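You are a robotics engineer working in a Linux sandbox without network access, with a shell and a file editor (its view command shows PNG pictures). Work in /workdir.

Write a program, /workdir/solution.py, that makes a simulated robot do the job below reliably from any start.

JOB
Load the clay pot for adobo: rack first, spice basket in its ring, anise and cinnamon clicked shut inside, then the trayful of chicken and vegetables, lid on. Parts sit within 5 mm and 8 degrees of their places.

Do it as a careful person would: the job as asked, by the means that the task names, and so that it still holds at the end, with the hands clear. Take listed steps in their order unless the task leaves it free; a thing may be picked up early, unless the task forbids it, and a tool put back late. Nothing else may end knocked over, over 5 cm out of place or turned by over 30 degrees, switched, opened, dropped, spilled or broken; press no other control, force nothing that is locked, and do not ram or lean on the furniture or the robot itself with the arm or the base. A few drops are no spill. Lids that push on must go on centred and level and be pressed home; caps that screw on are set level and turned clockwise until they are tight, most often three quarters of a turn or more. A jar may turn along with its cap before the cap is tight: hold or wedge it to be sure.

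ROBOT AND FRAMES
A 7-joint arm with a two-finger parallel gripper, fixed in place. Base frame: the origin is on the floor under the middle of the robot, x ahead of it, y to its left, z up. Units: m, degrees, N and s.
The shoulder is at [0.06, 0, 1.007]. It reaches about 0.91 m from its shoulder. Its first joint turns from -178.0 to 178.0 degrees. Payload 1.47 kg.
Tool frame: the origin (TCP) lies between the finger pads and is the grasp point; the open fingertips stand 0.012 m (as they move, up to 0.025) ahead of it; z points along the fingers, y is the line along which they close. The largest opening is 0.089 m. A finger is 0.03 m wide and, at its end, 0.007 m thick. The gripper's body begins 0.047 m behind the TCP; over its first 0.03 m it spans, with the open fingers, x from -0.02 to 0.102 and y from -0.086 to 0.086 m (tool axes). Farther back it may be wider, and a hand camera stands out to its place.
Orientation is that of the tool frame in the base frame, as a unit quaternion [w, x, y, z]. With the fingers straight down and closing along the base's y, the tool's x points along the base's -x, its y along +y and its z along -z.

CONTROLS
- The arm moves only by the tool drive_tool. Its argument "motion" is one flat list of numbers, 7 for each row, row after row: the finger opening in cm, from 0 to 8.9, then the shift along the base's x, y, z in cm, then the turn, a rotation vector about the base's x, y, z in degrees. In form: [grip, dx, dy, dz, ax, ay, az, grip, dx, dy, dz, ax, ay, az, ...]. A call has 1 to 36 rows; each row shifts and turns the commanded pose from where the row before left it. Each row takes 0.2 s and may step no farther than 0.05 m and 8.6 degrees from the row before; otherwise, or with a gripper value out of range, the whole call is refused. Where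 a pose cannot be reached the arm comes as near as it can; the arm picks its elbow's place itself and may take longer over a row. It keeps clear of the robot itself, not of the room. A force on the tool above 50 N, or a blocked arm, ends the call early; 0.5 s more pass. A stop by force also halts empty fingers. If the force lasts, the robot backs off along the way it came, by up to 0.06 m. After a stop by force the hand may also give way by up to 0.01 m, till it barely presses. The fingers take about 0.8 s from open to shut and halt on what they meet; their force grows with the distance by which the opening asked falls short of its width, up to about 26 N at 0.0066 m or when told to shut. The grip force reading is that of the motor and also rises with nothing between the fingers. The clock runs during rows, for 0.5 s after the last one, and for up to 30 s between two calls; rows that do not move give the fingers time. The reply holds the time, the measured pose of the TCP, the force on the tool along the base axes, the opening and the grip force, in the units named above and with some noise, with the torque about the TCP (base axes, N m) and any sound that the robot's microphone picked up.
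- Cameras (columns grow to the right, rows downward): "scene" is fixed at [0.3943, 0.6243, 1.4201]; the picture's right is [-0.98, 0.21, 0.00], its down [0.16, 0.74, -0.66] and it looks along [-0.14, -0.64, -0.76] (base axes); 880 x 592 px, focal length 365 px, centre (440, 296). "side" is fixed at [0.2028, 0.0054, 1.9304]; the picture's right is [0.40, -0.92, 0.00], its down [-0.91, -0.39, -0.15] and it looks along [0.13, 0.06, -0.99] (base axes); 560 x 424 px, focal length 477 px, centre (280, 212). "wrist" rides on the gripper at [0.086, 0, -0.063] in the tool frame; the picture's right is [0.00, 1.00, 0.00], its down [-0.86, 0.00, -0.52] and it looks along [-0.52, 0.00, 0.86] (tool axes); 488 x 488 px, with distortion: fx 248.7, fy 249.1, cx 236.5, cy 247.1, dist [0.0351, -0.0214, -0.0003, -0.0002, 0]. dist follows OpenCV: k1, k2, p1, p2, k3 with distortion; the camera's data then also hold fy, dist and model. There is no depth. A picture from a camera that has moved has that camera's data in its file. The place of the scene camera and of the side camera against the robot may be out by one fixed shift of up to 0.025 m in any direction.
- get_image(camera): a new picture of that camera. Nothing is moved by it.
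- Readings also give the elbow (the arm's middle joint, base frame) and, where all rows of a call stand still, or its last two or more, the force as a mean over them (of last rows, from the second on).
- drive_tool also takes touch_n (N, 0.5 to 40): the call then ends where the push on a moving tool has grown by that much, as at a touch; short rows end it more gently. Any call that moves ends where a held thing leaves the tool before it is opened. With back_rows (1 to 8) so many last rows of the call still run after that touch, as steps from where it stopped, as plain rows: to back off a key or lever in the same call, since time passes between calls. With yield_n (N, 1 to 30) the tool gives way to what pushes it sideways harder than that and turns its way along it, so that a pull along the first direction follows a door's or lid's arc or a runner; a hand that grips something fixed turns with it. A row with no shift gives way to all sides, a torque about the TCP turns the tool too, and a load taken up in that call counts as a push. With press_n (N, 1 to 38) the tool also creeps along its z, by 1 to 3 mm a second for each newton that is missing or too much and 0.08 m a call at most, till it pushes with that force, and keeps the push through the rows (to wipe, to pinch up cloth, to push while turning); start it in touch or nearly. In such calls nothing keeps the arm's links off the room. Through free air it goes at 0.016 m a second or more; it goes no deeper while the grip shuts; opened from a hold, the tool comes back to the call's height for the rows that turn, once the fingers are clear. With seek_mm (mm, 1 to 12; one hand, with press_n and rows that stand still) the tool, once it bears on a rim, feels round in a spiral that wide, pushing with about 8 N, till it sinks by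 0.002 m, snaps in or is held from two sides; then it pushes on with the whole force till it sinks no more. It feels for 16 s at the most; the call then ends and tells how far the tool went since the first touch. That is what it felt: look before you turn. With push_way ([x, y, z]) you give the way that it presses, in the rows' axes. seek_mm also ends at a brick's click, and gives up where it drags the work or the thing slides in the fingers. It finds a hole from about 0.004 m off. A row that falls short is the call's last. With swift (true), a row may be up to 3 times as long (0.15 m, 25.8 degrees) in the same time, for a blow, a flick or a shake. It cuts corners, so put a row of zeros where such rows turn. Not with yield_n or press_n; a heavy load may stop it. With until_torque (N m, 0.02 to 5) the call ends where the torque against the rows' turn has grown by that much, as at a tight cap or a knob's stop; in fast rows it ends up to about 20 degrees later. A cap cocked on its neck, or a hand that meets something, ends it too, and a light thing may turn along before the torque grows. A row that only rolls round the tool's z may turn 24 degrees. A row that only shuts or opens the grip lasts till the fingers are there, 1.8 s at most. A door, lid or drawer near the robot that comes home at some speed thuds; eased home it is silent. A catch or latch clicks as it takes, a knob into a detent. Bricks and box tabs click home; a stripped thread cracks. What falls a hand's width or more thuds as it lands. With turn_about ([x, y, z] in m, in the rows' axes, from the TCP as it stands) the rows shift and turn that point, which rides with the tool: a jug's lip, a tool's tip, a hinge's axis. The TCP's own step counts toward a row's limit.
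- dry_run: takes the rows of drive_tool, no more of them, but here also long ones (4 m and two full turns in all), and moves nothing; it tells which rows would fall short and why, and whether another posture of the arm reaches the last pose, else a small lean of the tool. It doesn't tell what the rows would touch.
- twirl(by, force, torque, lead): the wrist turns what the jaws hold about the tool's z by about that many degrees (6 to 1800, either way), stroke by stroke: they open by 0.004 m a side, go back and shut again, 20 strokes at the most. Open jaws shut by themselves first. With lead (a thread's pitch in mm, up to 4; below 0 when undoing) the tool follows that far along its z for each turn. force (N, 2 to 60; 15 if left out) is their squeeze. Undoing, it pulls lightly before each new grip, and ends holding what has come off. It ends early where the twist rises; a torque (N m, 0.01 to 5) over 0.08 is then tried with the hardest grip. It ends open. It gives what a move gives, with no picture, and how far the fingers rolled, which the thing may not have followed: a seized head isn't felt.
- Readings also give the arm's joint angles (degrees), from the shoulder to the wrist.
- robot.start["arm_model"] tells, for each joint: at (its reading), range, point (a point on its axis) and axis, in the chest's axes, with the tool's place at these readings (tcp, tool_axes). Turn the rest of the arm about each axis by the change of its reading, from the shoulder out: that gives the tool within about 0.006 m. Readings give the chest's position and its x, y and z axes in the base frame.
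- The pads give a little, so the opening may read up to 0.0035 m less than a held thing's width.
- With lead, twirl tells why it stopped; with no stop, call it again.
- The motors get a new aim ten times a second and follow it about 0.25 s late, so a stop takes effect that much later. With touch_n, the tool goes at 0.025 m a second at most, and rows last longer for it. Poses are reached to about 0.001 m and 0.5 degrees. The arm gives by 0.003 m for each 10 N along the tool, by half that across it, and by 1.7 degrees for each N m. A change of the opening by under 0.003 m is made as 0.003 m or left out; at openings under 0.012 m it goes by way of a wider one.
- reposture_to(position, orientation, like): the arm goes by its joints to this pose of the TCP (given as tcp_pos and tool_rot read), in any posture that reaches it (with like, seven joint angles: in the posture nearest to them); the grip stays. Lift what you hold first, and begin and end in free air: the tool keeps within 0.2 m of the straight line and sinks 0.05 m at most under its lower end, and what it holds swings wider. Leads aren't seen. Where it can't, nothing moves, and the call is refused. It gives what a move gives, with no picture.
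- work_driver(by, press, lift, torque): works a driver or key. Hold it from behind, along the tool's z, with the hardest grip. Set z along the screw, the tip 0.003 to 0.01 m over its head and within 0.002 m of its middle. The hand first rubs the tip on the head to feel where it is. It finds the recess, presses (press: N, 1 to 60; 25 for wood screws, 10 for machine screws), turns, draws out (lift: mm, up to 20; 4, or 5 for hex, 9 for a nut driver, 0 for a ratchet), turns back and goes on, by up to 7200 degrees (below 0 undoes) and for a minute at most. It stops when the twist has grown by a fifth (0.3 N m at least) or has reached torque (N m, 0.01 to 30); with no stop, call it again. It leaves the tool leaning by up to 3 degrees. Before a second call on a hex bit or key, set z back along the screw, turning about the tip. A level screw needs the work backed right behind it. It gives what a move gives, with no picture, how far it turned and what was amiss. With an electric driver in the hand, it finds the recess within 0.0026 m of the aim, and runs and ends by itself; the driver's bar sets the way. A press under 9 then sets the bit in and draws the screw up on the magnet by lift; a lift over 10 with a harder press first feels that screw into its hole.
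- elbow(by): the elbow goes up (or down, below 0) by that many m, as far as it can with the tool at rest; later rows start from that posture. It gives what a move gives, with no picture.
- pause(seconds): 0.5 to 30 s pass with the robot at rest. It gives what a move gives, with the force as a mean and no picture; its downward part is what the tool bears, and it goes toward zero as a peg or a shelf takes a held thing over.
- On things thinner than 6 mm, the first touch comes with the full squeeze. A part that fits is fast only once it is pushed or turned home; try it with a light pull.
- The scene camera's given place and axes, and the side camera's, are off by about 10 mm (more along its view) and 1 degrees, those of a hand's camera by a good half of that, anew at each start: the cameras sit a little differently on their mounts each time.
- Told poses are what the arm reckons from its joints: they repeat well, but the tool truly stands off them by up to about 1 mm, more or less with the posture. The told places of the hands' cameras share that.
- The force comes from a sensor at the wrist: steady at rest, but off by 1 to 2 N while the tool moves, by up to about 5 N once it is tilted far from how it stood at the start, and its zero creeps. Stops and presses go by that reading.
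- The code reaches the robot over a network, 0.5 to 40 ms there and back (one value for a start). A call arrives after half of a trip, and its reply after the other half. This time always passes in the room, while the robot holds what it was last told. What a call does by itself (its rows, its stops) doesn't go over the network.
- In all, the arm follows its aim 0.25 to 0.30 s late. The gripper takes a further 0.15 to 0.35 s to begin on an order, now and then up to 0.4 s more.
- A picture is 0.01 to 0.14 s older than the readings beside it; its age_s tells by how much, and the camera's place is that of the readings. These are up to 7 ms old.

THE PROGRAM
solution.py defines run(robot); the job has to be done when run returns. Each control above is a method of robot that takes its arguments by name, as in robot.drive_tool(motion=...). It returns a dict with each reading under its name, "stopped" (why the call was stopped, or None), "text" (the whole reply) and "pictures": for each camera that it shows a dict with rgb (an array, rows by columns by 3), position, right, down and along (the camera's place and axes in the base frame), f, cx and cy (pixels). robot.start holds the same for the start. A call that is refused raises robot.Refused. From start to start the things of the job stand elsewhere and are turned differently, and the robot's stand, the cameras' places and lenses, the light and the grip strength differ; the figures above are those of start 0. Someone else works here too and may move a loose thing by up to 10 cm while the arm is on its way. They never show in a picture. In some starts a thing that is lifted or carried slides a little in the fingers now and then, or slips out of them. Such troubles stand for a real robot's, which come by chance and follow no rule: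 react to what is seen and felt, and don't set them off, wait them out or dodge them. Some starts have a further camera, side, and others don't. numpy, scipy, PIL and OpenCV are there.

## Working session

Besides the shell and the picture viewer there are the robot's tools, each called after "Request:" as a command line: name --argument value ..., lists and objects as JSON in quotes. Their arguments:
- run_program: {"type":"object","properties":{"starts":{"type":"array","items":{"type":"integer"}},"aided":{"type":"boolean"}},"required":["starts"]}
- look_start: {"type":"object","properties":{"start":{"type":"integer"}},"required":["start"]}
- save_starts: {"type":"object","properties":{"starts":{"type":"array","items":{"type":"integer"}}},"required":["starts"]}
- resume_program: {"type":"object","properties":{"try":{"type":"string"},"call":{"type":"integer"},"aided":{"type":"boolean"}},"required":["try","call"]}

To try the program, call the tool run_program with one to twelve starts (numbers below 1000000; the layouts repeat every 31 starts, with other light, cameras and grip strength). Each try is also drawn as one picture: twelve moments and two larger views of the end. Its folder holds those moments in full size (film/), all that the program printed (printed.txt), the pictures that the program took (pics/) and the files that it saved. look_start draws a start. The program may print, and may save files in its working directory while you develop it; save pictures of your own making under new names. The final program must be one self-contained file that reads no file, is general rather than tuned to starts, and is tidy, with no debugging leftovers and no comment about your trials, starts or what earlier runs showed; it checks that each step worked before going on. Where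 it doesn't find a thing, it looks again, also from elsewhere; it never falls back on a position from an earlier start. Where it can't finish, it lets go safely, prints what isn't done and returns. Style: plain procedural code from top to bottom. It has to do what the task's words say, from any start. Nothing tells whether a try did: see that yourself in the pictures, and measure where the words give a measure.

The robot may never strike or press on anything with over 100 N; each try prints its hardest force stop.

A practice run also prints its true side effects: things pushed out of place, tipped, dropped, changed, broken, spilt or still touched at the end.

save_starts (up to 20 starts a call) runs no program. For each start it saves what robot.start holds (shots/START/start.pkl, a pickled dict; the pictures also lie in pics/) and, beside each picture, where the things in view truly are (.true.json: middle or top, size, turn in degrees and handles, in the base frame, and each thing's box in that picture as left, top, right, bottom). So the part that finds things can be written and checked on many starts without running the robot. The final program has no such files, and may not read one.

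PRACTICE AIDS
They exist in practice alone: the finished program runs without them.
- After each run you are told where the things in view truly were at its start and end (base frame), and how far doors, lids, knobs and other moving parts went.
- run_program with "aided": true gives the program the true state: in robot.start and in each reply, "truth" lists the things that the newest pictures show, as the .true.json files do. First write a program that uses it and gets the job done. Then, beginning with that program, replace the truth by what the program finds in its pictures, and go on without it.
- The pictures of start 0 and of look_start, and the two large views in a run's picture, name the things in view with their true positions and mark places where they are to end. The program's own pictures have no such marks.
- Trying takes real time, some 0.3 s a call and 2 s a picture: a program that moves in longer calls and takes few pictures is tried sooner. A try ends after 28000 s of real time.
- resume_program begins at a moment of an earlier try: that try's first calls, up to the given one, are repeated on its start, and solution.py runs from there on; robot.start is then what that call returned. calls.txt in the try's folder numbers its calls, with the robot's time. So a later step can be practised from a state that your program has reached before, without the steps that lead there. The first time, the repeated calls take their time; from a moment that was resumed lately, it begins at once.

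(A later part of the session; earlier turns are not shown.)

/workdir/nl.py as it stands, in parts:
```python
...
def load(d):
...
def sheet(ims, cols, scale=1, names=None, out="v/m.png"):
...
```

Request:
run_program --starts '[62,63,64,65,66,67,68,69,70,71,72,73]'

```text
start 62: the program ran to its end; ended at 638 s after 370 calls; force stops 0; side effects: none; picture: runs/029_start62/film.png
truly, at the start (base frame, m): clay pot middle [0.404, 0.024, 0.781], turned -91.0 degrees; braising rack middle [0.642, -0.395, 0.753], turned 90.0 degrees; spice basket middle [0.645, 0.304, 0.763], turned 95.0 degrees; clay pot lid middle [0.402, -0.334, 0.767], turned 89.0 degrees; large star anise middle [0.593, 0.464, 0.748], turned -75.0 degrees; thick cinnamon quill middle [0.667, 0.468, 0.749], turned 93.0 degrees; plump drumstick middle [0.384, 0.268, 0.762], turned -35.0 degrees; plump drumstick middle [0.387, 0.341, 0.762], turned -28.0 degrees; large shiitake cap middle [0.345, 0.406, 0.755], turned -88.0 degrees; large shiitake cap middle [0.365, 0.472, 0.755], turned -18.0 degrees; small garlic head middle [0.419, 0.408, 0.763], turned -88.0 degrees; ginger chunk middle [0.488, 0.311, 0.753], turned -59.0 degrees; red onion half middle [0.465, 0.465, 0.756], turned -58.0 degrees; spice basket lid middle [0.637, 0.394, 0.755], turned 95.0 degrees; leaflet middle [0.647, 0.015, 0.873], turned -90.0 degrees
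truly, at the end (base frame, m): clay pot middle [0.404, 0.024, 0.781], turned -91.0 degrees; braising rack middle [0.405, 0.024, 0.761], turned 89.0 degrees; spice basket middle [0.405, 0.024, 0.774], turned 92.0 degrees; clay pot lid middle [0.406, 0.024, 0.839], turned 87.0 degrees; large star anise middle [0.405, 0.025, 0.763], turned -57.0 degrees; thick cinnamon quill middle [0.405, 0.027, 0.773], turned -69.0 degrees; plump drumstick middle [0.346, 0.036, 0.773], turned -128.0 degrees; plump drumstick middle [0.464, 0.031, 0.773], turned 64.0 degrees; large shiitake cap middle [0.451, -0.031, 0.766], turned -26.0 degrees; large shiitake cap middle [0.367, -0.036, 0.766], turned -12.0 degrees; small garlic head middle [0.411, -0.046, 0.774], turned -83.0 degrees; ginger chunk middle [0.422, 0.092, 0.764], turned 15.0 degrees; red onion half middle [0.378, 0.085, 0.767], turned -33.0 degrees; spice basket lid middle [0.405, 0.024, 0.798], turned 96.0 degrees; leaflet middle [0.647, 0.015, 0.873], turned -90.0 degrees; yellow tray middle [0.408, 0.368, 0.747], turned -88.0 degrees

start 63: the program ran to its end; ended at 640 s after 376 calls; force stops 0; side effects: none; picture: runs/029_start63/film.png
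truly, at the start (base frame, m): clay pot middle [0.401, 0.006, 0.781], turned -91.0 degrees; braising rack middle [0.642, -0.395, 0.753], turned 90.0 degrees; spice basket middle [0.634, 0.335, 0.763], turned 88.0 degrees; clay pot lid middle [0.403, -0.306, 0.767], turned 179.0 degrees; large star anise middle [0.602, 0.499, 0.748], turned -82.0 degrees; thick cinnamon quill middle [0.676, 0.494, 0.749], turned 86.0 degrees; plump drumstick middle [0.386, 0.243, 0.762], turned -29.0 degrees; plump drumstick middle [0.382, 0.316, 0.762], turned -22.0 degrees; large shiitake cap middle [0.335, 0.377, 0.755], turned -83.0 degrees; large shiitake cap middle [0.348, 0.444, 0.755], turned -13.0 degrees; small garlic head middle [0.408, 0.386, 0.763], turned -83.0 degrees; ginger chunk middle [0.486, 0.295, 0.753], turned -54.0 degrees; red onion half middle [0.449, 0.446, 0.756], turned -53.0 degrees; spice basket lid middle [0.637, 0.425, 0.755], turned 88.0 degrees; yellow tray middle [0.401, 0.345, 0.747], turned -83.0 degrees
truly, at the end (base frame, m): clay pot middle [0.401, 0.006, 0.781], turned -91.0 degrees; braising rack middle [0.399, 0.007, 0.761], turned 85.0 degrees; spice basket middle [0.399, 0.006, 0.774], turned 88.0 degrees; clay pot lid middle [0.401, 0.007, 0.839], turned -178.0 degrees; large star anise middle [0.4, 0.007, 0.763], turned -99.0 degrees; thick cinnamon quill middle [0.398, 0.006, 0.773], turned -105.0 degrees; plump drumstick middle [0.459, 0.013, 0.773], turned 69.0 degrees; plump drumstick middle [0.341, 0.021, 0.773], turned -132.0 degrees; large shiitake cap middle [0.446, -0.047, 0.766], turned -49.0 degrees; large shiitake cap middle [0.361, -0.051, 0.766], turned -10.0 degrees; small garlic head middle [0.405, -0.066, 0.774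], turned -76.0 degrees; ginger chunk middle [0.419, 0.074, 0.764], turned 3.0 degrees; red onion half middle [0.374, 0.07, 0.767], turned -31.0 degrees; spice basket lid middle [0.399, 0.006, 0.798], turned 95.0 degrees; leaflet middle [0.647, 0.015, 0.873], turned -90.0 degrees; yellow tray middle [0.401, 0.345, 0.747], turned -83.0 degrees

start 64: the program ran to its end; ended at 647 s after 378 calls; force stops 0; side effects: none; picture: runs/029_start64/film.png
truly, at the start (base frame, m): clay pot middle [0.409, 0.306, 0.781], turned -47.0 degrees; braising rack middle [0.847, 0.209, 0.753], turned -61.0 degrees; spice basket middle [0.362, 0.653, 0.763], turned 134.0 degrees; clay pot lid middle [0.655, 0.019, 0.767], turned 48.0 degrees; large star anise middle [0.221, 0.744, 0.748], turned -36.0 degrees; thick cinnamon quill middle [0.276, 0.794, 0.749], turned 132.0 degrees; plump drumstick middle [0.22, 0.454, 0.762], turned 7.0 degrees; plump drumstick middle [0.173, 0.51, 0.762], turned 14.0 degrees; large shiitake cap middle [0.099, 0.53, 0.755], turned -46.0 degrees; large shiitake cap middle [0.069, 0.592, 0.755], turned 24.0 degrees; small garlic head middle [0.152, 0.581, 0.763], turned -46.0 degrees; ginger chunk middle [0.269, 0.555, 0.753], turned -17.0 degrees; red onion half middle [0.149, 0.654, 0.756], turned -16.0 degrees; spice basket lid middle [0.299, 0.718, 0.755], turned 134.0 degrees; leaflet middle [0.588, 0.468, 0.873], turned -45.0 degrees
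truly, at the end (base frame, m): clay pot middle [0.409, 0.306, 0.781], turned -47.0 degrees; braising rack middle [0.41, 0.306, 0.761], turned -60.0 degrees; spice basket middle [0.409, 0.305, 0.774], turned 131.0 degrees; clay pot lid middle [0.409, 0.307, 0.839], turned 47.0 degrees; large star anise middle [0.408, 0.306, 0.763], turned -29.0 degrees; plump drumstick middle [0.446, 0.352, 0.773], turned 113.0 degrees; plump drumstick middle [0.36, 0.272, 0.773], turned -87.0 degrees; large shiitake cap middle [0.424, 0.241, 0.766], turned 21.0 degrees; large shiitake cap middle [0.48, 0.302, 0.766], turned 39.0 degrees; small garlic head middle [0.464, 0.258, 0.774], turned -34.0 degrees; ginger chunk middle [0.38, 0.369, 0.764], turned -127.0 degrees; red onion half middle [0.346, 0.335, 0.767], turned 19.0 degrees; spice basket lid middle [0.409, 0.305, 0.798], turned 140.0 degrees; leaflet middle [0.588, 0.468, 0.873], turned -45.0 degrees; yellow tray middle [0.171, 0.544, 0.747], turned -46.0 degrees

start 65: the program ran to its end; ended at 627 s after 370 calls; force stops 0; side effects: none; picture: runs/029_start65/film.png
truly, at the start (base frame, m): clay pot middle [0.412, 0.008, 0.781], turned -89.0 degrees; braising rack middle [0.63, -0.428, 0.753], turned 83.0 degrees; spice basket middle [0.63, 0.304, 0.763], turned 93.0 degrees; clay pot lid middle [0.377, -0.304, 0.767], turned 2.0 degrees; large star anise middle [0.583, 0.465, 0.748], turned -77.0 degrees; thick cinnamon quill middle [0.657, 0.466, 0.749], turned 91.0 degrees; plump drumstick middle [0.378, 0.259, 0.762], turned -39.0 degrees; plump drumstick middle [0.386, 0.332, 0.762], turned -32.0 degrees; large shiitake cap middle [0.348, 0.4, 0.755], turned -92.0 degrees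; large shiitake cap middle [0.373, 0.464, 0.755], turned -22.0 degrees; small garlic head middle [0.422, 0.397, 0.763], turned -92.0 degrees; ginger chunk middle [0.484, 0.294, 0.753], turned -63.0 degrees; red onion half middle [0.472, 0.45, 0.756], turned -62.0 degrees; spice basket lid middle [0.625, 0.394, 0.755], turned 93.0 degrees; leaflet middle [0.647, 0.015, 0.873], turned -90.0 degrees
truly, at the end (base frame, m): clay pot middle [0.412, 0.008, 0.781], turned -89.0 degrees; braising rack middle [0.411, 0.008, 0.761], turned 82.0 degrees; spice basket middle [0.411, 0.008, 0.774], turned 91.0 degrees; clay pot lid middle [0.413, 0.008, 0.839], turned -2.0 degrees; large star anise middle [0.412, 0.009, 0.763], turned -52.0 degrees; thick cinnamon quill middle [0.41, 0.009, 0.773], turned -37.0 degrees; plump drumstick middle [0.469, 0.016, 0.773], turned 66.0 degrees; plump drumstick middle [0.353, 0.017, 0.773], turned -131.0 degrees; large shiitake cap middle [0.373, -0.049, 0.766], turned -31.0 degrees; large shiitake cap middle [0.457, -0.046, 0.766], turned -172.0 degrees; small garlic head middle [0.414, -0.058, 0.774], turned -89.0 degrees; ginger chunk middle [0.432, 0.076, 0.764], turned 4.0 degrees; red onion half middle [0.387, 0.07, 0.767], turned -27.0 degrees; spice basket lid middle [0.411, 0.008, 0.798], turned 89.0 degrees; leaflet middle [0.647, 0.015, 0.873], turned -90.0 degrees; yellow tray middle [0.408, 0.357, 0.747], turned -92.0 degrees

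start 66: the program ran to its end; ended at 664 s after 387 calls; force stops 0; side effects: none; picture: runs/029_start66/film.png
truly, at the start (base frame, m): clay pot middle [0.408, -0.137, 0.781], turned -89.0 degrees; braising rack middle [0.637, -0.534, 0.753], turned 93.0 degrees; spice basket middle [0.611, 0.168, 0.763], turned 95.0 degrees; clay pot lid middle [0.385, -0.495, 0.767], turned 175.0 degrees; large star anise middle [0.56, 0.327, 0.748], turned -75.0 degrees; thick cinnamon quill middle [0.633, 0.331, 0.749], turned 93.0 degrees; plump drumstick middle [0.359, 0.101, 0.762], turned -35.0 degrees; plump drumstick middle [0.362, 0.174, 0.762], turned -28.0 degrees; large shiitake cap middle [0.32, 0.239, 0.755], turned -88.0 degrees; large shiitake cap middle [0.34, 0.305, 0.755], turned -18.0 degrees; small garlic head middle [0.394, 0.241, 0.763], turned -88.0 degrees; ginger chunk middle [0.463, 0.144, 0.753], turned -59.0 degrees; red onion half middle [0.44, 0.298, 0.756], turned -58.0 degrees; spice basket lid middle [0.604, 0.258, 0.755], turned 95.0 degrees; leaflet middle [0.647, -0.135, 0.873], turned -90.0 degrees
truly, at the end (base frame, m): clay pot middle [0.408, -0.137, 0.781], turned -89.0 degrees; braising rack middle [0.408, -0.138, 0.761], turned 75.0 degrees; spice basket middle [0.408, -0.138, 0.774], turned 96.0 degrees; clay pot lid middle [0.407, -0.137, 0.839], turned 170.0 degrees; large star anise middle [0.408, -0.136, 0.763], turned -71.0 degrees; thick cinnamon quill middle [0.403, -0.135, 0.773], turned -39.0 degrees; plump drumstick middle [0.35, -0.126, 0.773], turned -127.0 degrees; plump drumstick middle [0.468, -0.131, 0.773], turned 63.0 degrees; large shiitake cap middle [0.37, -0.197, 0.766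], turned -34.0 degrees; large shiitake cap middle [0.453, -0.193, 0.766], turned -2.0 degrees; small garlic head middle [0.414, -0.214, 0.774], turned -78.0 degrees; ginger chunk middle [0.43, -0.073, 0.764], turned -177.0 degrees; red onion half middle [0.384, -0.074, 0.767], turned -19.0 degrees; spice basket lid middle [0.408, -0.138, 0.798], turned 100.0 degrees; leaflet middle [0.647, -0.135, 0.873], turned -90.0 degrees; yellow tray middle [0.384, 0.2, 0.747], turned -88.0 degrees

start 67: the program ran to its end; ended at 642 s after 372 calls; force stops 0; side effects: none; picture: runs/029_start67/film.png
truly, at the start (base frame, m): clay pot middle [0.389, 0.269, 0.781], turned -45.0 degrees; braising rack middle [0.896, 0.098, 0.753], turned 49.0 degrees; spice basket middle [0.334, 0.619, 0.763], turned 129.0 degrees; clay pot lid middle [0.628, -0.025, 0.767], turned 130.0 degrees; large star anise middle [0.201, 0.721, 0.748], turned -41.0 degrees; thick cinnamon quill middle [0.259, 0.767, 0.749], turned 128.0 degrees; plump drumstick middle [0.177, 0.444, 0.762], turned 9.0 degrees; plump drumstick middle [0.128, 0.498, 0.762], turned 16.0 degrees; large shiitake cap middle [0.053, 0.516, 0.755], turned -44.0 degrees; large shiitake cap middle [0.021, 0.577, 0.755], turned 26.0 degrees; small garlic head middle [0.104, 0.569, 0.763], turned -44.0 degrees; ginger chunk middle [0.222, 0.546, 0.753], turned -15.0 degrees; red onion half middle [0.099, 0.642, 0.756], turned -14.0 degrees; spice basket lid middle [0.276, 0.689, 0.755], turned 129.0 degrees; yellow tray middle [0.125, 0.532, 0.747], turned -44.0 degrees; leaflet middle [0.553, 0.433, 0.873], turned -45.0 degrees
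truly, at the end (base frame, m): clay pot middle [0.389, 0.269, 0.781], turned -45.0 degrees; braising rack middle [0.389, 0.269, 0.761], turned 52.0 degrees; spice basket middle [0.388, 0.269, 0.774], turned 133.0 degrees; clay pot lid middle [0.389, 0.269, 0.839], turned 132.0 degrees; large star anise middle [0.387, 0.27, 0.763], turned -35.0 degrees; thick cinnamon quill middle [0.386, 0.27, 0.773], turned 49.0 degrees; plump drumstick middle [0.34, 0.236, 0.773], turned -82.0 degrees; plump drumstick middle [0.427, 0.315, 0.773], turned 110.0 degrees; large shiitake cap middle [0.46, 0.264, 0.766], turned 8.0 degrees; large shiitake cap middle [0.402, 0.199, 0.766], turned 42.0 degrees; small garlic head middle [0.444, 0.222, 0.774], turned -26.0 degrees; ginger chunk middle [0.354, 0.33, 0.764], turned 50.0 degrees; red onion half middle [0.325, 0.296, 0.767], turned 15.0 degrees; spice basket lid middle [0.388, 0.269, 0.798], turned 126.0 degrees; leaflet middle [0.553, 0.433, 0.873], turned -45.0 degrees; yellow tray middle [0.125, 0.532, 0.747], turned -44.0 degrees

start 68: the program ran to its end; ended at 633 s after 375 calls; force stops 0; side effects: none; picture: runs/029_start68/film.png
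truly, at the start (base frame, m): clay pot middle [0.411, -0.027, 0.781], turned -91.0 degrees; braising rack middle [0.644, -0.465, 0.753], turned 88.0 degrees; spice basket middle [0.626, 0.259, 0.763], turned 90.0 degrees; clay pot lid middle [0.38, -0.448, 0.767], turned 9.0 degrees; large star anise middle [0.587, 0.421, 0.748], turned -80.0 degrees; thick cinnamon quill middle [0.661, 0.42, 0.749], turned 89.0 degrees; plump drumstick middle [0.366, 0.222, 0.762], turned -40.0 degrees; plump drumstick middle [0.375, 0.295, 0.762], turned -33.0 degrees; large shiitake cap middle [0.338, 0.363, 0.755], turned -93.0 degrees; large shiitake cap middle [0.364, 0.427, 0.755], turned -23.0 degrees; small garlic head middle [0.412, 0.359, 0.763], turned -93.0 degrees; ginger chunk middle [0.473, 0.256, 0.753], turned -64.0 degrees; red onion half middle [0.463, 0.411, 0.756], turned -63.0 degrees; spice basket lid middle [0.625, 0.349, 0.755], turned 90.0 degrees; leaflet middle [0.647, -0.035, 0.873], turned -90.0 degrees; yellow tray middle [0.398, 0.32, 0.747], turned -93.0 degrees
truly, at the end (base frame, m): clay pot middle [0.411, -0.027, 0.781], turned -91.0 degrees; braising rack middle [0.412, -0.025, 0.761], turned 92.0 degrees; spice basket middle [0.412, -0.024, 0.774], turned 91.0 degrees; clay pot lid middle [0.411, -0.025, 0.839], turned 9.0 degrees; large star anise middle [0.412, -0.023, 0.763], turned -71.0 degrees; thick cinnamon quill middle [0.409, -0.023, 0.773], turned 15.0 degrees; plump drumstick middle [0.47, -0.019, 0.773], turned 69.0 degrees; plump drumstick middle [0.352, -0.014, 0.773], turned -132.0 degrees; large shiitake cap middle [0.374, -0.084, 0.766], turned -41.0 degrees; large shiitake cap middle [0.458, -0.078, 0.766], turned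 1.0 degrees; small garlic head middle [0.414, -0.095, 0.774], turned -81.0 degrees; ginger chunk middle [0.431, 0.044, 0.764], turned 0.0 degrees; red onion half middle [0.386, 0.037, 0.767], turned -32.0 degrees; spice basket lid middle [0.412, -0.024, 0.798], turned 95.0 degrees; leaflet middle [0.647, -0.035, 0.873], turned -90.0 degrees; yellow tray middle [0.398, 0.32, 0.747], turned -93.0 degrees

start 69: the program ran to its end; ended at 719 s after 422 calls; force stops 0; side effects: none; picture: runs/029_start69/film.png
truly, at the start (base frame, m): clay pot middle [0.415, -0.085, 0.781], turned -90.0 degrees; braising rack middle [0.644, -0.502, 0.753], turned 87.0 degrees; spice basket middle [0.639, 0.201, 0.763], turned 86.0 degrees; clay pot lid middle [0.371, -0.46, 0.767], turned 104.0 degrees; large star anise middle [0.613, 0.366, 0.748], turned -84.0 degrees; thick cinnamon quill middle [0.686, 0.359, 0.749], turned 84.0 degrees; plump drumstick middle [0.362, 0.174, 0.762], turned -34.0 degrees; plump drumstick middle [0.364, 0.247, 0.762], turned -27.0 degrees; large shiitake cap middle [0.322, 0.311, 0.755], turned -88.0 degrees; large shiitake cap middle [0.341, 0.378, 0.755], turned -18.0 degrees; small garlic head middle [0.396, 0.314, 0.763], turned -88.0 degrees; ginger chunk middle [0.466, 0.217, 0.753], turned -59.0 degrees; red onion half middle [0.441, 0.371, 0.756], turned -58.0 degrees; spice basket lid middle [0.645, 0.29, 0.755], turned 86.0 degrees; leaflet middle [0.649, -0.094, 0.873], turned -90.0 degrees
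truly, at the end (base frame, m): clay pot middle [0.415, -0.085, 0.781], turned -90.0 degrees; braising rack middle [0.415, -0.084, 0.761], turned 75.0 degrees; spice basket middle [0.414, -0.084, 0.774], turned 84.0 degrees; clay pot lid middle [0.415, -0.084, 0.839], turned 107.0 degrees; large star anise middle [0.414, -0.083, 0.763], turned -64.0 degrees; thick cinnamon quill middle [0.408, -0.076, 0.773], turned 135.0 degrees; plump drumstick middle [0.356, -0.075, 0.773], turned -130.0 degrees; plump drumstick middle [0.476, -0.078, 0.774], turned 144.0 degrees; large shiitake cap middle [0.375, -0.142, 0.766], turned -35.0 degrees; large shiitake cap middle [0.458, -0.135, 0.766], turned 0.0 degrees; small garlic head middle [0.42, -0.155, 0.774], turned -69.0 degrees; ginger chunk middle [0.44, -0.02, 0.764], turned -170.0 degrees; red onion half middle [0.389, -0.021, 0.767], turned -25.0 degrees; spice basket lid middle [0.414, -0.084, 0.798], turned 86.0 degrees; leaflet middle [0.649, -0.094, 0.873], turned -90.0 degrees; yellow tray middle [0.385, 0.274, 0.747], turned -88.0 degrees

start 70: the program ran to its end; ended at 657 s after 382 calls; force stops 0; side effects: none; picture: runs/029_start70/film.png
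truly, at the start (base frame, m): clay pot middle [0.398, -0.099, 0.781], turned -91.0 degrees; braising rack middle [0.647, -0.524, 0.753], turned 88.0 degrees; spice basket middle [0.606, 0.208, 0.763], turned 81.0 degrees; clay pot lid middle [0.399, -0.403, 0.767], turned 93.0 degrees; large star anise middle [0.594, 0.375, 0.748], turned -89.0 degrees; thick cinnamon quill middle [0.667, 0.362, 0.749], turned 79.0 degrees; plump drumstick middle [0.352, 0.198, 0.762], turned -36.0 degrees; plump drumstick middle [0.357, 0.271, 0.762], turned -29.0 degrees; large shiitake cap middle [0.317, 0.337, 0.755], turned -90.0 degrees; large shiitake cap middle [0.338, 0.402, 0.755], turned -20.0 degrees; small garlic head middle [0.39, 0.337, 0.763], turned -90.0 degrees; ginger chunk middle [0.457, 0.238, 0.753], turned -61.0 degrees; red onion half middle [0.438, 0.392, 0.756], turned -60.0 degrees; spice basket lid middle [0.62, 0.297, 0.755], turned 81.0 degrees; leaflet middle [0.647, -0.085, 0.873], turned -90.0 degrees; yellow tray middle [0.379, 0.297, 0.747], turned -90.0 degrees
truly, at the end (base frame, m): clay pot middle [0.398, -0.099, 0.781], turned -91.0 degrees; braising rack middle [0.398, -0.099, 0.761], turned 93.0 degrees; spice basket middle [0.398, -0.099, 0.774], turned 84.0 degrees; clay pot lid middle [0.4, -0.099, 0.839], turned 97.0 degrees; large star anise middle [0.398, -0.098, 0.763], turned -87.0 degrees; thick cinnamon quill middle [0.398, -0.096, 0.773], turned -91.0 degrees; plump drumstick middle [0.456, -0.092, 0.773], turned 67.0 degrees; plump drumstick middle [0.338, -0.087, 0.773], turned -134.0 degrees; large shiitake cap middle [0.36, -0.155, 0.766], turned -40.0 degrees; large shiitake cap middle [0.443, -0.151, 0.766], turned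 4.0 degrees; small garlic head middle [0.403, -0.17, 0.774], turned -78.0 degrees; ginger chunk middle [0.418, -0.029, 0.764], turned -4.0 degrees; red onion half middle [0.374, -0.034, 0.767], turned -33.0 degrees; spice basket lid middle [0.398, -0.099, 0.798], turned 76.0 degrees; leaflet middle [0.647, -0.085, 0.873], turned -90.0 degrees; yellow tray middle [0.379, 0.297, 0.747], turned -90.0 degrees

start 71: the program ran to its end; ended at 640 s after 377 calls; force stops 0; side effects: none; picture: runs/029_start71/film.png
truly, at the start (base frame, m): clay pot middle [0.408, -0.159, 0.781], turned -88.0 degrees; braising rack middle [0.642, -0.545, 0.753], turned 90.0 degrees; spice basket middle [0.608, 0.153, 0.763], turned 91.0 degrees; clay pot lid middle [0.398, -0.507, 0.767], turned 94.0 degrees; large star anise middle [0.568, 0.316, 0.748], turned -79.0 degrees; thick cinnamon quill middle [0.642, 0.315, 0.749], turned 89.0 degrees; plump drumstick middle [0.356, 0.083, 0.762], turned -40.0 degrees; plump drumstick middle [0.365, 0.156, 0.762], turned -33.0 degrees; large shiitake cap middle [0.329, 0.224, 0.755], turned -93.0 degrees; large shiitake cap middle [0.354, 0.288, 0.755], turned -23.0 degrees; small garlic head middle [0.403, 0.22, 0.763], turned -93.0 degrees; ginger chunk middle [0.463, 0.116, 0.753], turned -64.0 degrees; red onion half middle [0.454, 0.272, 0.756], turned -63.0 degrees; spice basket lid middle [0.607, 0.243, 0.755], turned 91.0 degrees; yellow tray middle [0.388, 0.18, 0.747], turned -93.0 degrees; leaflet middle [0.647, -0.135, 0.873], turned -90.0 degrees
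truly, at the end (base frame, m): clay pot middle [0.408, -0.159, 0.781], turned -88.0 degrees; braising rack middle [0.408, -0.159, 0.761], turned 69.0 degrees; spice basket middle [0.408, -0.159, 0.774], turned 92.0 degrees; clay pot lid middle [0.41, -0.159, 0.839], turned 96.0 degrees; large star anise middle [0.408, -0.157, 0.763], turned -65.0 degrees; thick cinnamon quill middle [0.405, -0.156, 0.773], turned -54.0 degrees; plump drumstick middle [0.466, -0.153, 0.773], turned 68.0 degrees; plump drumstick middle [0.348, -0.147, 0.773], turned -132.0 degrees; large shiitake cap middle [0.369, -0.219, 0.766], turned -38.0 degrees; large shiitake cap middle [0.452, -0.211, 0.766], turned 5.0 degrees; small garlic head middle [0.411, -0.23, 0.774], turned -79.0 degrees; ginger chunk middle [0.431, -0.094, 0.764], turned -172.0 degrees; red onion half middle [0.384, -0.095, 0.767], turned -24.0 degrees; spice basket lid middle [0.408, -0.159, 0.798], turned 93.0 degrees; leaflet middle [0.647, -0.135, 0.873], turned -90.0 degrees; yellow tray middle [0.388, 0.18, 0.747], turned -93.0 degrees

start 72: the program ran to its end; ended at 631 s after 376 calls; force stops 0; side effects: none; picture: runs/029_start72/film.png
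truly, at the start (base frame, m): clay pot middle [0.412, 0.227, 0.781], turned -44.0 degrees; braising rack middle [0.875, 0.104, 0.753], turned 135.0 degrees; spice basket middle [0.347, 0.604, 0.763], turned 136.0 degrees; clay pot lid middle [0.662, -0.018, 0.767], turned 135.0 degrees; large star anise middle [0.203, 0.69, 0.748], turned -34.0 degrees; thick cinnamon quill middle [0.256, 0.742, 0.749], turned 135.0 degrees; plump drumstick middle [0.201, 0.387, 0.762], turned 4.0 degrees; plump drumstick middle [0.157, 0.445, 0.762], turned 11.0 degrees; large shiitake cap middle [0.084, 0.469, 0.755], turned -49.0 degrees; large shiitake cap middle [0.057, 0.533, 0.755], turned 21.0 degrees; small garlic head middle [0.14, 0.517, 0.763], turned -49.0 degrees; ginger chunk middle [0.255, 0.485, 0.753], turned -20.0 degrees; red onion half middle [0.14, 0.59, 0.756], turned -19.0 degrees; spice basket lid middle [0.282, 0.666, 0.755], turned 136.0 degrees; yellow tray middle [0.157, 0.479, 0.747], turned -49.0 degrees
truly, at the end (base frame, m): clay pot middle [0.412, 0.226, 0.781], turned -44.0 degrees; braising rack middle [0.411, 0.226, 0.761], turned 120.0 degrees; spice basket middle [0.411, 0.225, 0.774], turned 134.0 degrees; clay pot lid middle [0.412, 0.224, 0.839], turned 141.0 degrees; large star anise middle [0.411, 0.227, 0.763], turned -23.0 degrees; thick cinnamon quill middle [0.411, 0.223, 0.773], turned 22.0 degrees; plump drumstick middle [0.363, 0.192, 0.773], turned -81.0 degrees; plump drumstick middle [0.45, 0.273, 0.773], turned 110.0 degrees; large shiitake cap middle [0.481, 0.221, 0.766], turned 11.0 degrees; large shiitake cap middle [0.426, 0.159, 0.766], turned 43.0 degrees; small garlic head middle [0.466, 0.179, 0.774], turned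 -32.0 degrees; ginger chunk middle [0.38, 0.289, 0.764], turned -116.0 degrees; red onion half middle [0.35, 0.252, 0.767], turned 9.0 degrees; spice basket lid middle [0.411, 0.225, 0.798], turned 131.0 degrees; leaflet middle [0.588, 0.397, 0.873], turned -45.0 degrees; yellow tray middle [0.157, 0.479, 0.747], turned -49.0 degrees

start 73: the program ran to its end; ended at 641 s after 375 calls; force stops 0; side effects: none; picture: runs/029_start73/film.png
truly, at the start (base frame, m): clay pot middle [0.405, -0.041, 0.781], turned -92.0 degrees; braising rack middle [0.644, -0.424, 0.753], turned 89.0 degrees; spice basket middle [0.619, 0.256, 0.763], turned 83.0 degrees; clay pot lid middle [0.404, -0.347, 0.767], turned 93.0 degrees; large star anise middle [0.602, 0.423, 0.748], turned -87.0 degrees; thick cinnamon quill middle [0.675, 0.411, 0.749], turned 81.0 degrees; plump drumstick middle [0.379, 0.194, 0.762], turned -32.0 degrees; plump drumstick middle [0.378, 0.267, 0.762], turned -25.0 degrees; large shiitake cap middle [0.333, 0.33, 0.755], turned -85.0 degrees; large shiitake cap middle [0.35, 0.396, 0.755], turned -15.0 degrees; small garlic head middle [0.407, 0.336, 0.763], turned -85.0 degrees; ginger chunk middle [0.481, 0.242, 0.753], turned -56.0 degrees; red onion half middle [0.45, 0.394, 0.756], turned -55.0 degrees; spice basket lid middle [0.63, 0.345, 0.755], turned 83.0 degrees; yellow tray middle [0.398, 0.295, 0.747], turned -85.0 degrees
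truly, at the end (base frame, m): clay pot middle [0.405, -0.041, 0.781], turned -92.0 degrees; braising rack middle [0.406, -0.04, 0.761], turned 88.0 degrees; spice basket middle [0.406, -0.04, 0.774], turned 81.0 degrees; clay pot lid middle [0.406, -0.041, 0.839], turned 91.0 degrees; large star anise middle [0.404, -0.039, 0.763], turned -81.0 degrees; thick cinnamon quill middle [0.411, -0.034, 0.775], turned -137.0 degrees; plump drumstick middle [0.347, -0.03, 0.773], turned -127.0 degrees; plump drumstick middle [0.466, -0.037, 0.773], turned 62.0 degrees; large shiitake cap middle [0.366, -0.1, 0.766], turned -45.0 degrees; large shiitake cap middle [0.446, -0.095, 0.766], turned -1.0 degrees; small garlic head middle [0.411, -0.111, 0.774], turned -73.0 degrees; ginger chunk middle [0.429, 0.025, 0.764], turned -153.0 degrees; red onion half middle [0.38, 0.024, 0.767], turned -27.0 degrees; spice basket lid middle [0.406, -0.04, 0.798], turned 84.0 degrees; leaflet middle [0.65, -0.032, 0.873], turned -90.0 degrees; yellow tray middle [0.398, 0.295, 0.747], turned -85.0 degrees
```

```bash
cd /workdir && ls runs/029_start64 runs/029_start64/film | head -30; for n in $(seq 62 73); do echo "== $n: printed: $(cat runs/029_start$n/printed.txt | cut -c1-300)"; grep -ioE "snap|thud|click|crack|left the tool|slip[a-z]*|lost[a-z ]*" runs/029_start$n/calls.txt | sort | uniq -c | tr '\n' ' '; echo " pics $(ls runs/029_start$n/pics | grep -c wrist.png)"; done; head -c 1500 runs/029_start69/calls.txt
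```

```text
runs/029_start64:
calls.txt
film
film.png
pics
printed.txt
solution.py

runs/029_start64/film:
00_0s.png
01_23s.png
02_55s.png
03_98s.png
04_129s.png
05_164s.png
06_206s.png
07_258s.png
08_322s.png
09_445s.png
10_550s.png
11_647s.png
== 62: printed: 
 pics 77
== 63: printed: 
 pics 77
== 64: printed: 
 pics 80
== 65: printed: 
 pics 77
== 66: printed: 
 pics 80
== 67: printed: 
 pics 77
== 68: printed: 
 pics 77
== 69: printed: 
 pics 86
== 70: printed: 
 pics 80
== 71: printed: 
 pics 77
== 72: printed: 
 pics 77
== 73: printed: 
 pics 77
1 2.2 s drive_tool
2 5.7 s reposture_to
3 6.9 s drive_tool
4 9.5 s reposture_to
5 10.6 s drive_tool
6 10.6 s get_image
7 12.9 s reposture_to
8 14.9 s drive_tool
9 14.9 s get_image
10 17.2 s reposture_to
11 19.1 s drive_tool
12 19.1 s get_image
13 21.2 s reposture_to
14 22.4 s drive_tool
15 22.4 s get_image
16 25.4 s reposture_to
17 26.5 s drive_tool
18 26.5 s get_image
19 31.7 s reposture_to
20 32.9 s drive_tool
21 32.9 s get_image
22 34.4 s reposture_to
23 35.5 s drive_tool
24 35.5 s get_image
25 37.8 s reposture_to
26 39.0 s drive_tool
27 39.0 s get_image
28 48.8 s drive_tool
29 51.1 s reposture_to
30 52.2 s drive_tool
31 54.4 s drive_tool
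32 54.4 s get_image
33 59.1 s drive_tool
34 60.3 s reposture_to
35 61.4 s drive_tool
36 62.5 s drive_tool
37 62.5 s get_image
38 70.3 s drive_tool
39 72.0 s reposture_to
40 73.1 s drive_tool
41 75.7 s reposture_to
42 77.6 s drive_tool
43 80.0 s drive_tool
44 80.0 s get_image
45 84.2 s drive_tool
46 84.2 s get_image
47 87.3 s drive_tool
48 89.6 s drive_tool
49 90.6 s drive_tool
50 92.3 s drive_tool
51 94.7 s drive_tool
52 98.6 s drive_tool
53 99.8 s drive_tool
54 99.8 s get_image
55 101.5 s drive_tool
56 105.4 s drive_tool
57 105.4 s get_image
58 107.1 s drive_tool
59 110.4 s drive_tool
60 112.5 s drive_tool
61 114.3 s drive_tool
62 115.6 s drive_tool
63 115.6 s get_image
64 117.4 s drive_tool
65 119.5 s reposture_to
66 120.7 s drive_tool
67 122.8 s drive_tool
68 125.2 s drive_tool
69 125.2 s get_image
70 129.4 s drive_tool
71 129.4 s get_
```

```bash
cd /workdir && cat > fin.py <<'E'
from nl import *
import glob
run=sys.argv[1]; starts=sys.argv[3:]; k=int(sys.argv[2])
ims=[]
for s in starts:
    f=sorted(glob.glob(f'runs/{run}_start{s}/pics/*_wrist.png'))[k]
    i=cv2.imread(f)[...,::-1].astype(np.float32)
    i=np.uint8(255*np.clip(i/np.percentile(i,99),0,1)**0.7); ims.append(i)
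sheet(ims,4,0.7,starts)
E
python3 fin.py 029 -6 $(seq 62 73); cp v/m.png v/a.png
python3 - <<'E'
from nl import *
import glob
for s,rng in ((64,range(24,40)),):
    fs=sorted(glob.glob(f'runs/029_start{s}/pics/*_wrist.png'))
    ims=[];names=[]
    for k in rng:
        i=cv2.imread(fs[k])[...,::-1].astype(np.float32)
        ims.append(np.uint8(255*np.clip(i/np.percentile(i,99),0,1)**0.7)); names.append(fs[k][-13:-10])
    sheet(ims,4,0.65,names,out='v/b.png')
E
```

```text
(no output)
```

View /workdir/v/a.png

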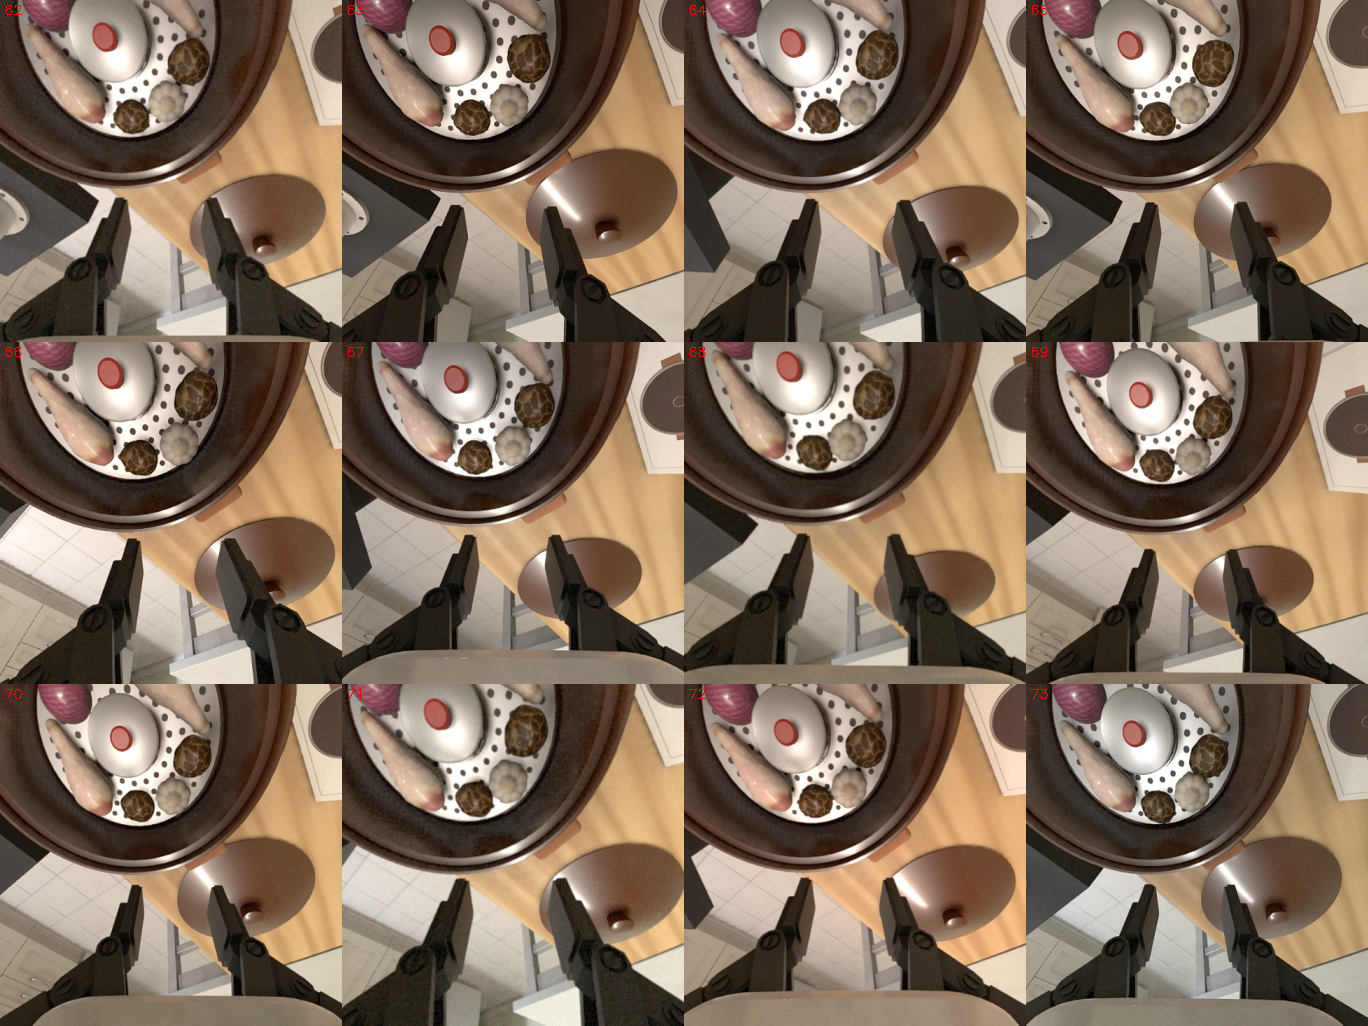

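View /workdir/v/b.png

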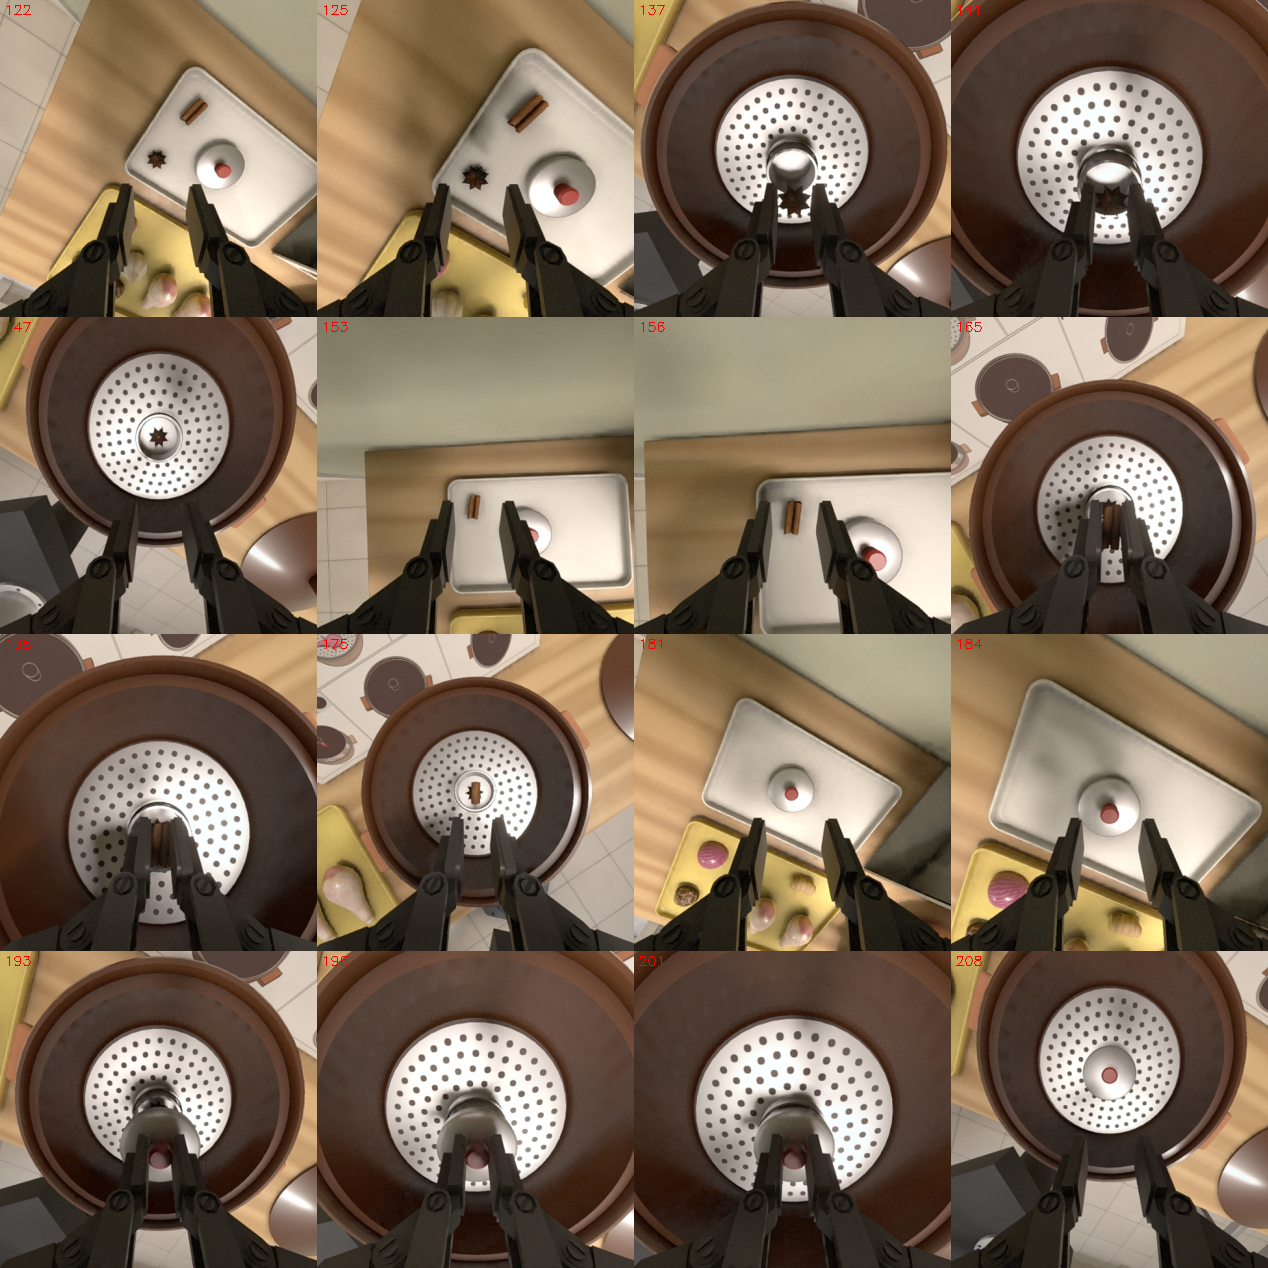

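```bash
cd /workdir && cat > seq.py <<'E'
from nl import *
import glob,json
run,s=sys.argv[1],sys.argv[2]; a,b=int(sys.argv[3]),int(sys.argv[4])
fs=sorted(glob.glob(f'runs/{run}_start{s}/pics/*_wrist.png'))[a:b]
ims=[]
for f in fs:
    i=cv2.imread(f)[...,::-1].astype(np.float32); ims.append(np.uint8(255*np.clip(i/np.percentile(i,99),0,1)**0.7))
sheet(ims,int(sys.argv[5]),float(sys.argv[6]),[f[-13:-10] for f in fs],out=sys.argv[7])
E
python3 - <<'E'
import glob,json,numpy as np
for s in (62,64,66,69,70):
    fs=sorted(glob.glob(f'/workdir/runs/029_start{s}/pics/*_wrist.json'))
    print(s,' '.join('%d:%s'%(k,','.join('%d'%(100*x) for x in json.load(open(f))['position'])) for k,f in enumerate(fs) if k>=9))
E
```

```text
62 9:64,38,104 10:41,36,104 11:70,-45,93 12:70,-45,87 13:46,-3,93 14:46,-3,86 15:43,0,97 16:69,37,94 17:69,37,88 18:45,9,94 19:45,9,88 20:42,5,97 21:59,54,93 22:59,54,87 23:39,11,93 24:39,11,89 25:40,6,97 26:70,46,97 27:70,46,91 28:43,0,97 29:43,0,93 30:39,3,100 31:68,46,94 32:68,46,88 33:45,9,94 34:45,9,90 35:45,9,88 36:42,5,97 37:44,34,93 38:44,34,87 39:45,8,93 40:45,9,87 41:45,7,97 42:44,26,93 43:44,26,87 44:33,-2,93 45:33,-2,87 46:33,0,97 47:41,45,93 48:41,45,87 49:44,5,93 50:44,5,86 51:44,0,97 52:38,55,93 53:38,55,87 54:37,5,93 55:37,5,86 56:37,0,97 57:52,52,93 58:52,53,87 59:40,17,92 60:40,17,86 61:38,12,97 62:47,39,93 63:47,39,87 64:33,10,93 65:33,10,86 66:38,9,97 67:47,47,93 68:47,47,87 69:46,2,93 70:46,2,87 71:43,-1,97 72:46,-39,96 73:46,-39,90 74:46,-3,96 75:46,-3,95 76:42,0,97
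64 9:31,71,104 10:17,55,104 11:89,22,96 12:89,22,90 13:82,20,108 14:90,13,96 15:90,13,90 16:45,29,97 17:45,28,89 18:40,30,100 19:35,73,95 20:35,73,89 21:40,38,95 22:40,39,89 23:40,33,97 24:23,81,95 25:23,81,89 26:42,37,95 27:42,37,91 28:41,32,98 29:30,81,97 30:30,81,91 31:44,31,97 32:44,31,93 33:39,30,100 34:32,78,96 35:32,78,90 36:43,37,96 37:43,37,91 38:43,37,90 39:41,32,98 40:26,48,93 41:26,48,87 42:40,39,93 43:39,39,87 44:41,37,97 45:20,55,93 46:21,55,87 47:39,22,93 48:39,22,87 49:38,23,97 50:2,66,93 51:2,66,87 52:42,36,93 53:41,36,86 54:45,32,97 55:12,61,93 56:12,61,87 57:35,28,93 58:35,29,86 59:39,25,97 60:16,73,93 61:15,74,87 62:30,40,93 63:30,40,86 64:32,36,97 65:20,61,93 66:20,60,87 67:45,41,93 68:45,41,87 69:40,38,97 70:16,66,93 71:16,66,87 72:45,34,93 73:45,34,87 74:45,29,97 75:74,2,96 76:74,2,89 77:49,30,96 78:49,30,95 79:44,30,97
66 9:61,24,104 10:39,20,104 11:68,-57,95 12:68,-57,89 13:43,-18,96 14:43,-19,88 15:41,-14,99 16:68,20,94 17:68,20,88 18:61,24,104 19:68,25,94 20:68,25,88 21:45,-6,94 22:45,-6,88 23:42,-10,97 24:55,41,93 25:55,41,87 26:41,-5,93 27:41,-5,89 28:41,-9,97 29:54,33,93 30:54,33,87 31:32,-13,93 32:32,-13,89 33:37,-13,97 34:68,29,94 35:68,29,88 36:48,-9,94 37:48,-9,89 38:48,-9,88 39:44,-12,97 40:41,18,93 41:42,18,87 42:46,-7,93 43:46,-7,87 44:46,-9,97 45:41,9,93 46:41,9,87 47:33,-18,93 48:33,-18,87 49:34,-16,97 50:36,38,93 51:35,38,87 52:44,-10,93 53:44,-10,86 54:45,-15,97 55:38,29,93 56:38,29,87 57:35,-10,93 58:35,-11,86 59:36,-16,97 60:50,34,93 61:50,35,87 62:40,1,93 63:40,1,86 64:39,-3,97 65:44,22,93 66:44,22,87 67:51,-10,93 68:51,-10,87 69:46,-8,97 70:46,29,93 71:46,29,87 72:46,-14,93 73:46,-14,87 74:43,-18,97 75:43,-56,96 76:43,-56,90 77:44,-21,96 78:44,-21,95 79:42,-16,97
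69 9:65,28,104 10:39,27,104 11:69,-54,95 12:69,-54,89 13:45,-13,95 14:45,-13,88 15:42,-9,99 16:69,26,94 17:69,26,88 18:47,-2,94 19:47,-2,88 20:44,-5,97 21:62,45,93 22:62,45,87 23:41,0,93 24:42,0,89 25:41,-4,97 26:71,35,97 27:71,35,91 28:42,-8,107 29:69,36,100 30:69,36,100 31:65,28,104 32:69,36,100 33:59,40,100 34:59,20,100 35:51,21,92 36:50,16,86 37:48,-3,93 38:48,-3,89 39:44,-6,97 40:69,36,94 41:69,36,88 42:46,-1,94 43:46,-1,89 44:46,-1,88 45:43,-5,97 46:42,25,93 47:42,25,87 48:46,-1,93 49:46,-1,87 50:47,-4,97 51:41,17,93 52:42,16,87 53:34,-13,93 54:34,-13,87 55:34,-11,97 56:36,45,93 57:36,46,87 58:45,-5,93 59:45,-5,86 60:45,-10,97 61:38,36,93 62:38,36,87 63:36,-5,93 64:36,-5,86 65:37,-10,97 66:50,42,93 67:50,43,87 68:40,6,92 69:40,6,86 70:39,1,97 71:46,30,93 72:46,30,87 73:51,-3,93 74:52,-3,86 75:47,-2,97 76:45,37,93 77:45,37,87 78:46,-8,93 79:46,-8,87 80:43,-12,97 81:41,-52,96 82:41,-53,89 83:46,-15,96 84:46,-15,95 85:43,-11,97
70 9:62,28,104 10:38,30,104 11:68,-56,95 12:69,-56,89 13:62,-50,108 14:69,-48,93 15:69,-48,87 16:47,-10,94 17:47,-10,87 18:42,-10,97 19:66,26,94 20:66,26,88 21:45,-4,94 22:45,-3,88 23:42,-7,96 24:60,45,93 25:60,45,86 26:40,-1,93 27:40,-1,89 28:40,-6,97 29:58,39,93 30:58,39,87 31:32,-4,93 32:32,-4,88 33:36,-7,97 34:69,33,94 35:69,33,88 36:47,-6,94 37:47,-6,89 38:47,-6,88 39:42,-8,97 40:40,19,93 41:40,18,87 42:45,-3,93 43:45,-3,86 44:45,-5,97 45:41,27,93 46:41,27,87 47:32,-14,93 48:32,-14,86 49:33,-12,97 50:37,47,92 51:37,47,86 52:44,-6,93 53:44,-6,86 54:44,-11,97 55:38,39,92 56:38,39,86 57:35,-7,92 58:35,-7,86 59:35,-12,97 60:49,45,92 61:49,45,86 62:39,4,92 63:39,4,86 64:38,0,97 65:44,32,93 66:44,32,87 67:34,0,93 68:34,0,86 69:38,-1,97 70:44,39,93 71:44,39,87 72:45,-9,93 73:45,-10,87 74:42,-14,97 75:45,-46,95 76:45,-46,89 77:45,-15,96 78:45,-16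,94 79:42,-12,97
```

```bash
cd /workdir && python3 - <<'E'
from nl import *
import glob
ims=[];names=[]
for s,ks in ((69,range(26,40)),(64,(11,12,13,14)),(66,(16,17,18)),(70,(11,12,13))):
    fs=sorted(glob.glob(f'runs/029_start{s}/pics/*_wrist.png'))
    for k in ks:
        i=cv2.imread(fs[k])[...,::-1].astype(np.float32)
        ims.append(np.uint8(255*np.clip(i/np.percentile(i,99),0,1)**0.7)); names.append(f'{s}:{k}')
sheet(ims,6,0.52,names,out='v/b.png')
E
sed -n 135,175p runs/029_start69/calls.txt | tr '\n' ';'
```

```text
135 247.5 s drive_tool;136 249.3 s drive_tool;137 250.5 s drive_tool;138 253.0 s drive_tool;139 255.8 s reposture_to;140 256.9 s drive_tool;141 259.5 s drive_tool;142 260.6 s drive_tool;143 260.6 s get_image;144 262.1 s drive_tool;145 264.6 s reposture_to;146 266.6 s drive_tool;147 268.9 s drive_tool;148 268.9 s get_image;149 272.1 s drive_tool;150 272.1 s get_image;151 275.5 s drive_tool;152 275.5 s get_image;153 279.2 s drive_tool;154 279.2 s get_image;155 282.5 s drive_tool;156 282.5 s get_image;157 285.9 s drive_tool;158 287.3 s reposture_to;159 288.4 s drive_tool;160 289.9 s drive_tool;161 290.0 s get_image;162 294.4 s drive_tool;163 296.2 s drive_tool;164 296.2 s get_image;165 301.4 s drive_tool;166 301.4 s get_image;167 305.0 s drive_tool;168 306.1 s drive_tool;169 308.2 s drive_tool;170 310.4 s drive_tool;171 311.3 s drive_tool;172 313.3 s drive_tool;173 314.5 s drive_tool;174 317.2 s drive_tool;175 318.4 s drive_tool;
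```

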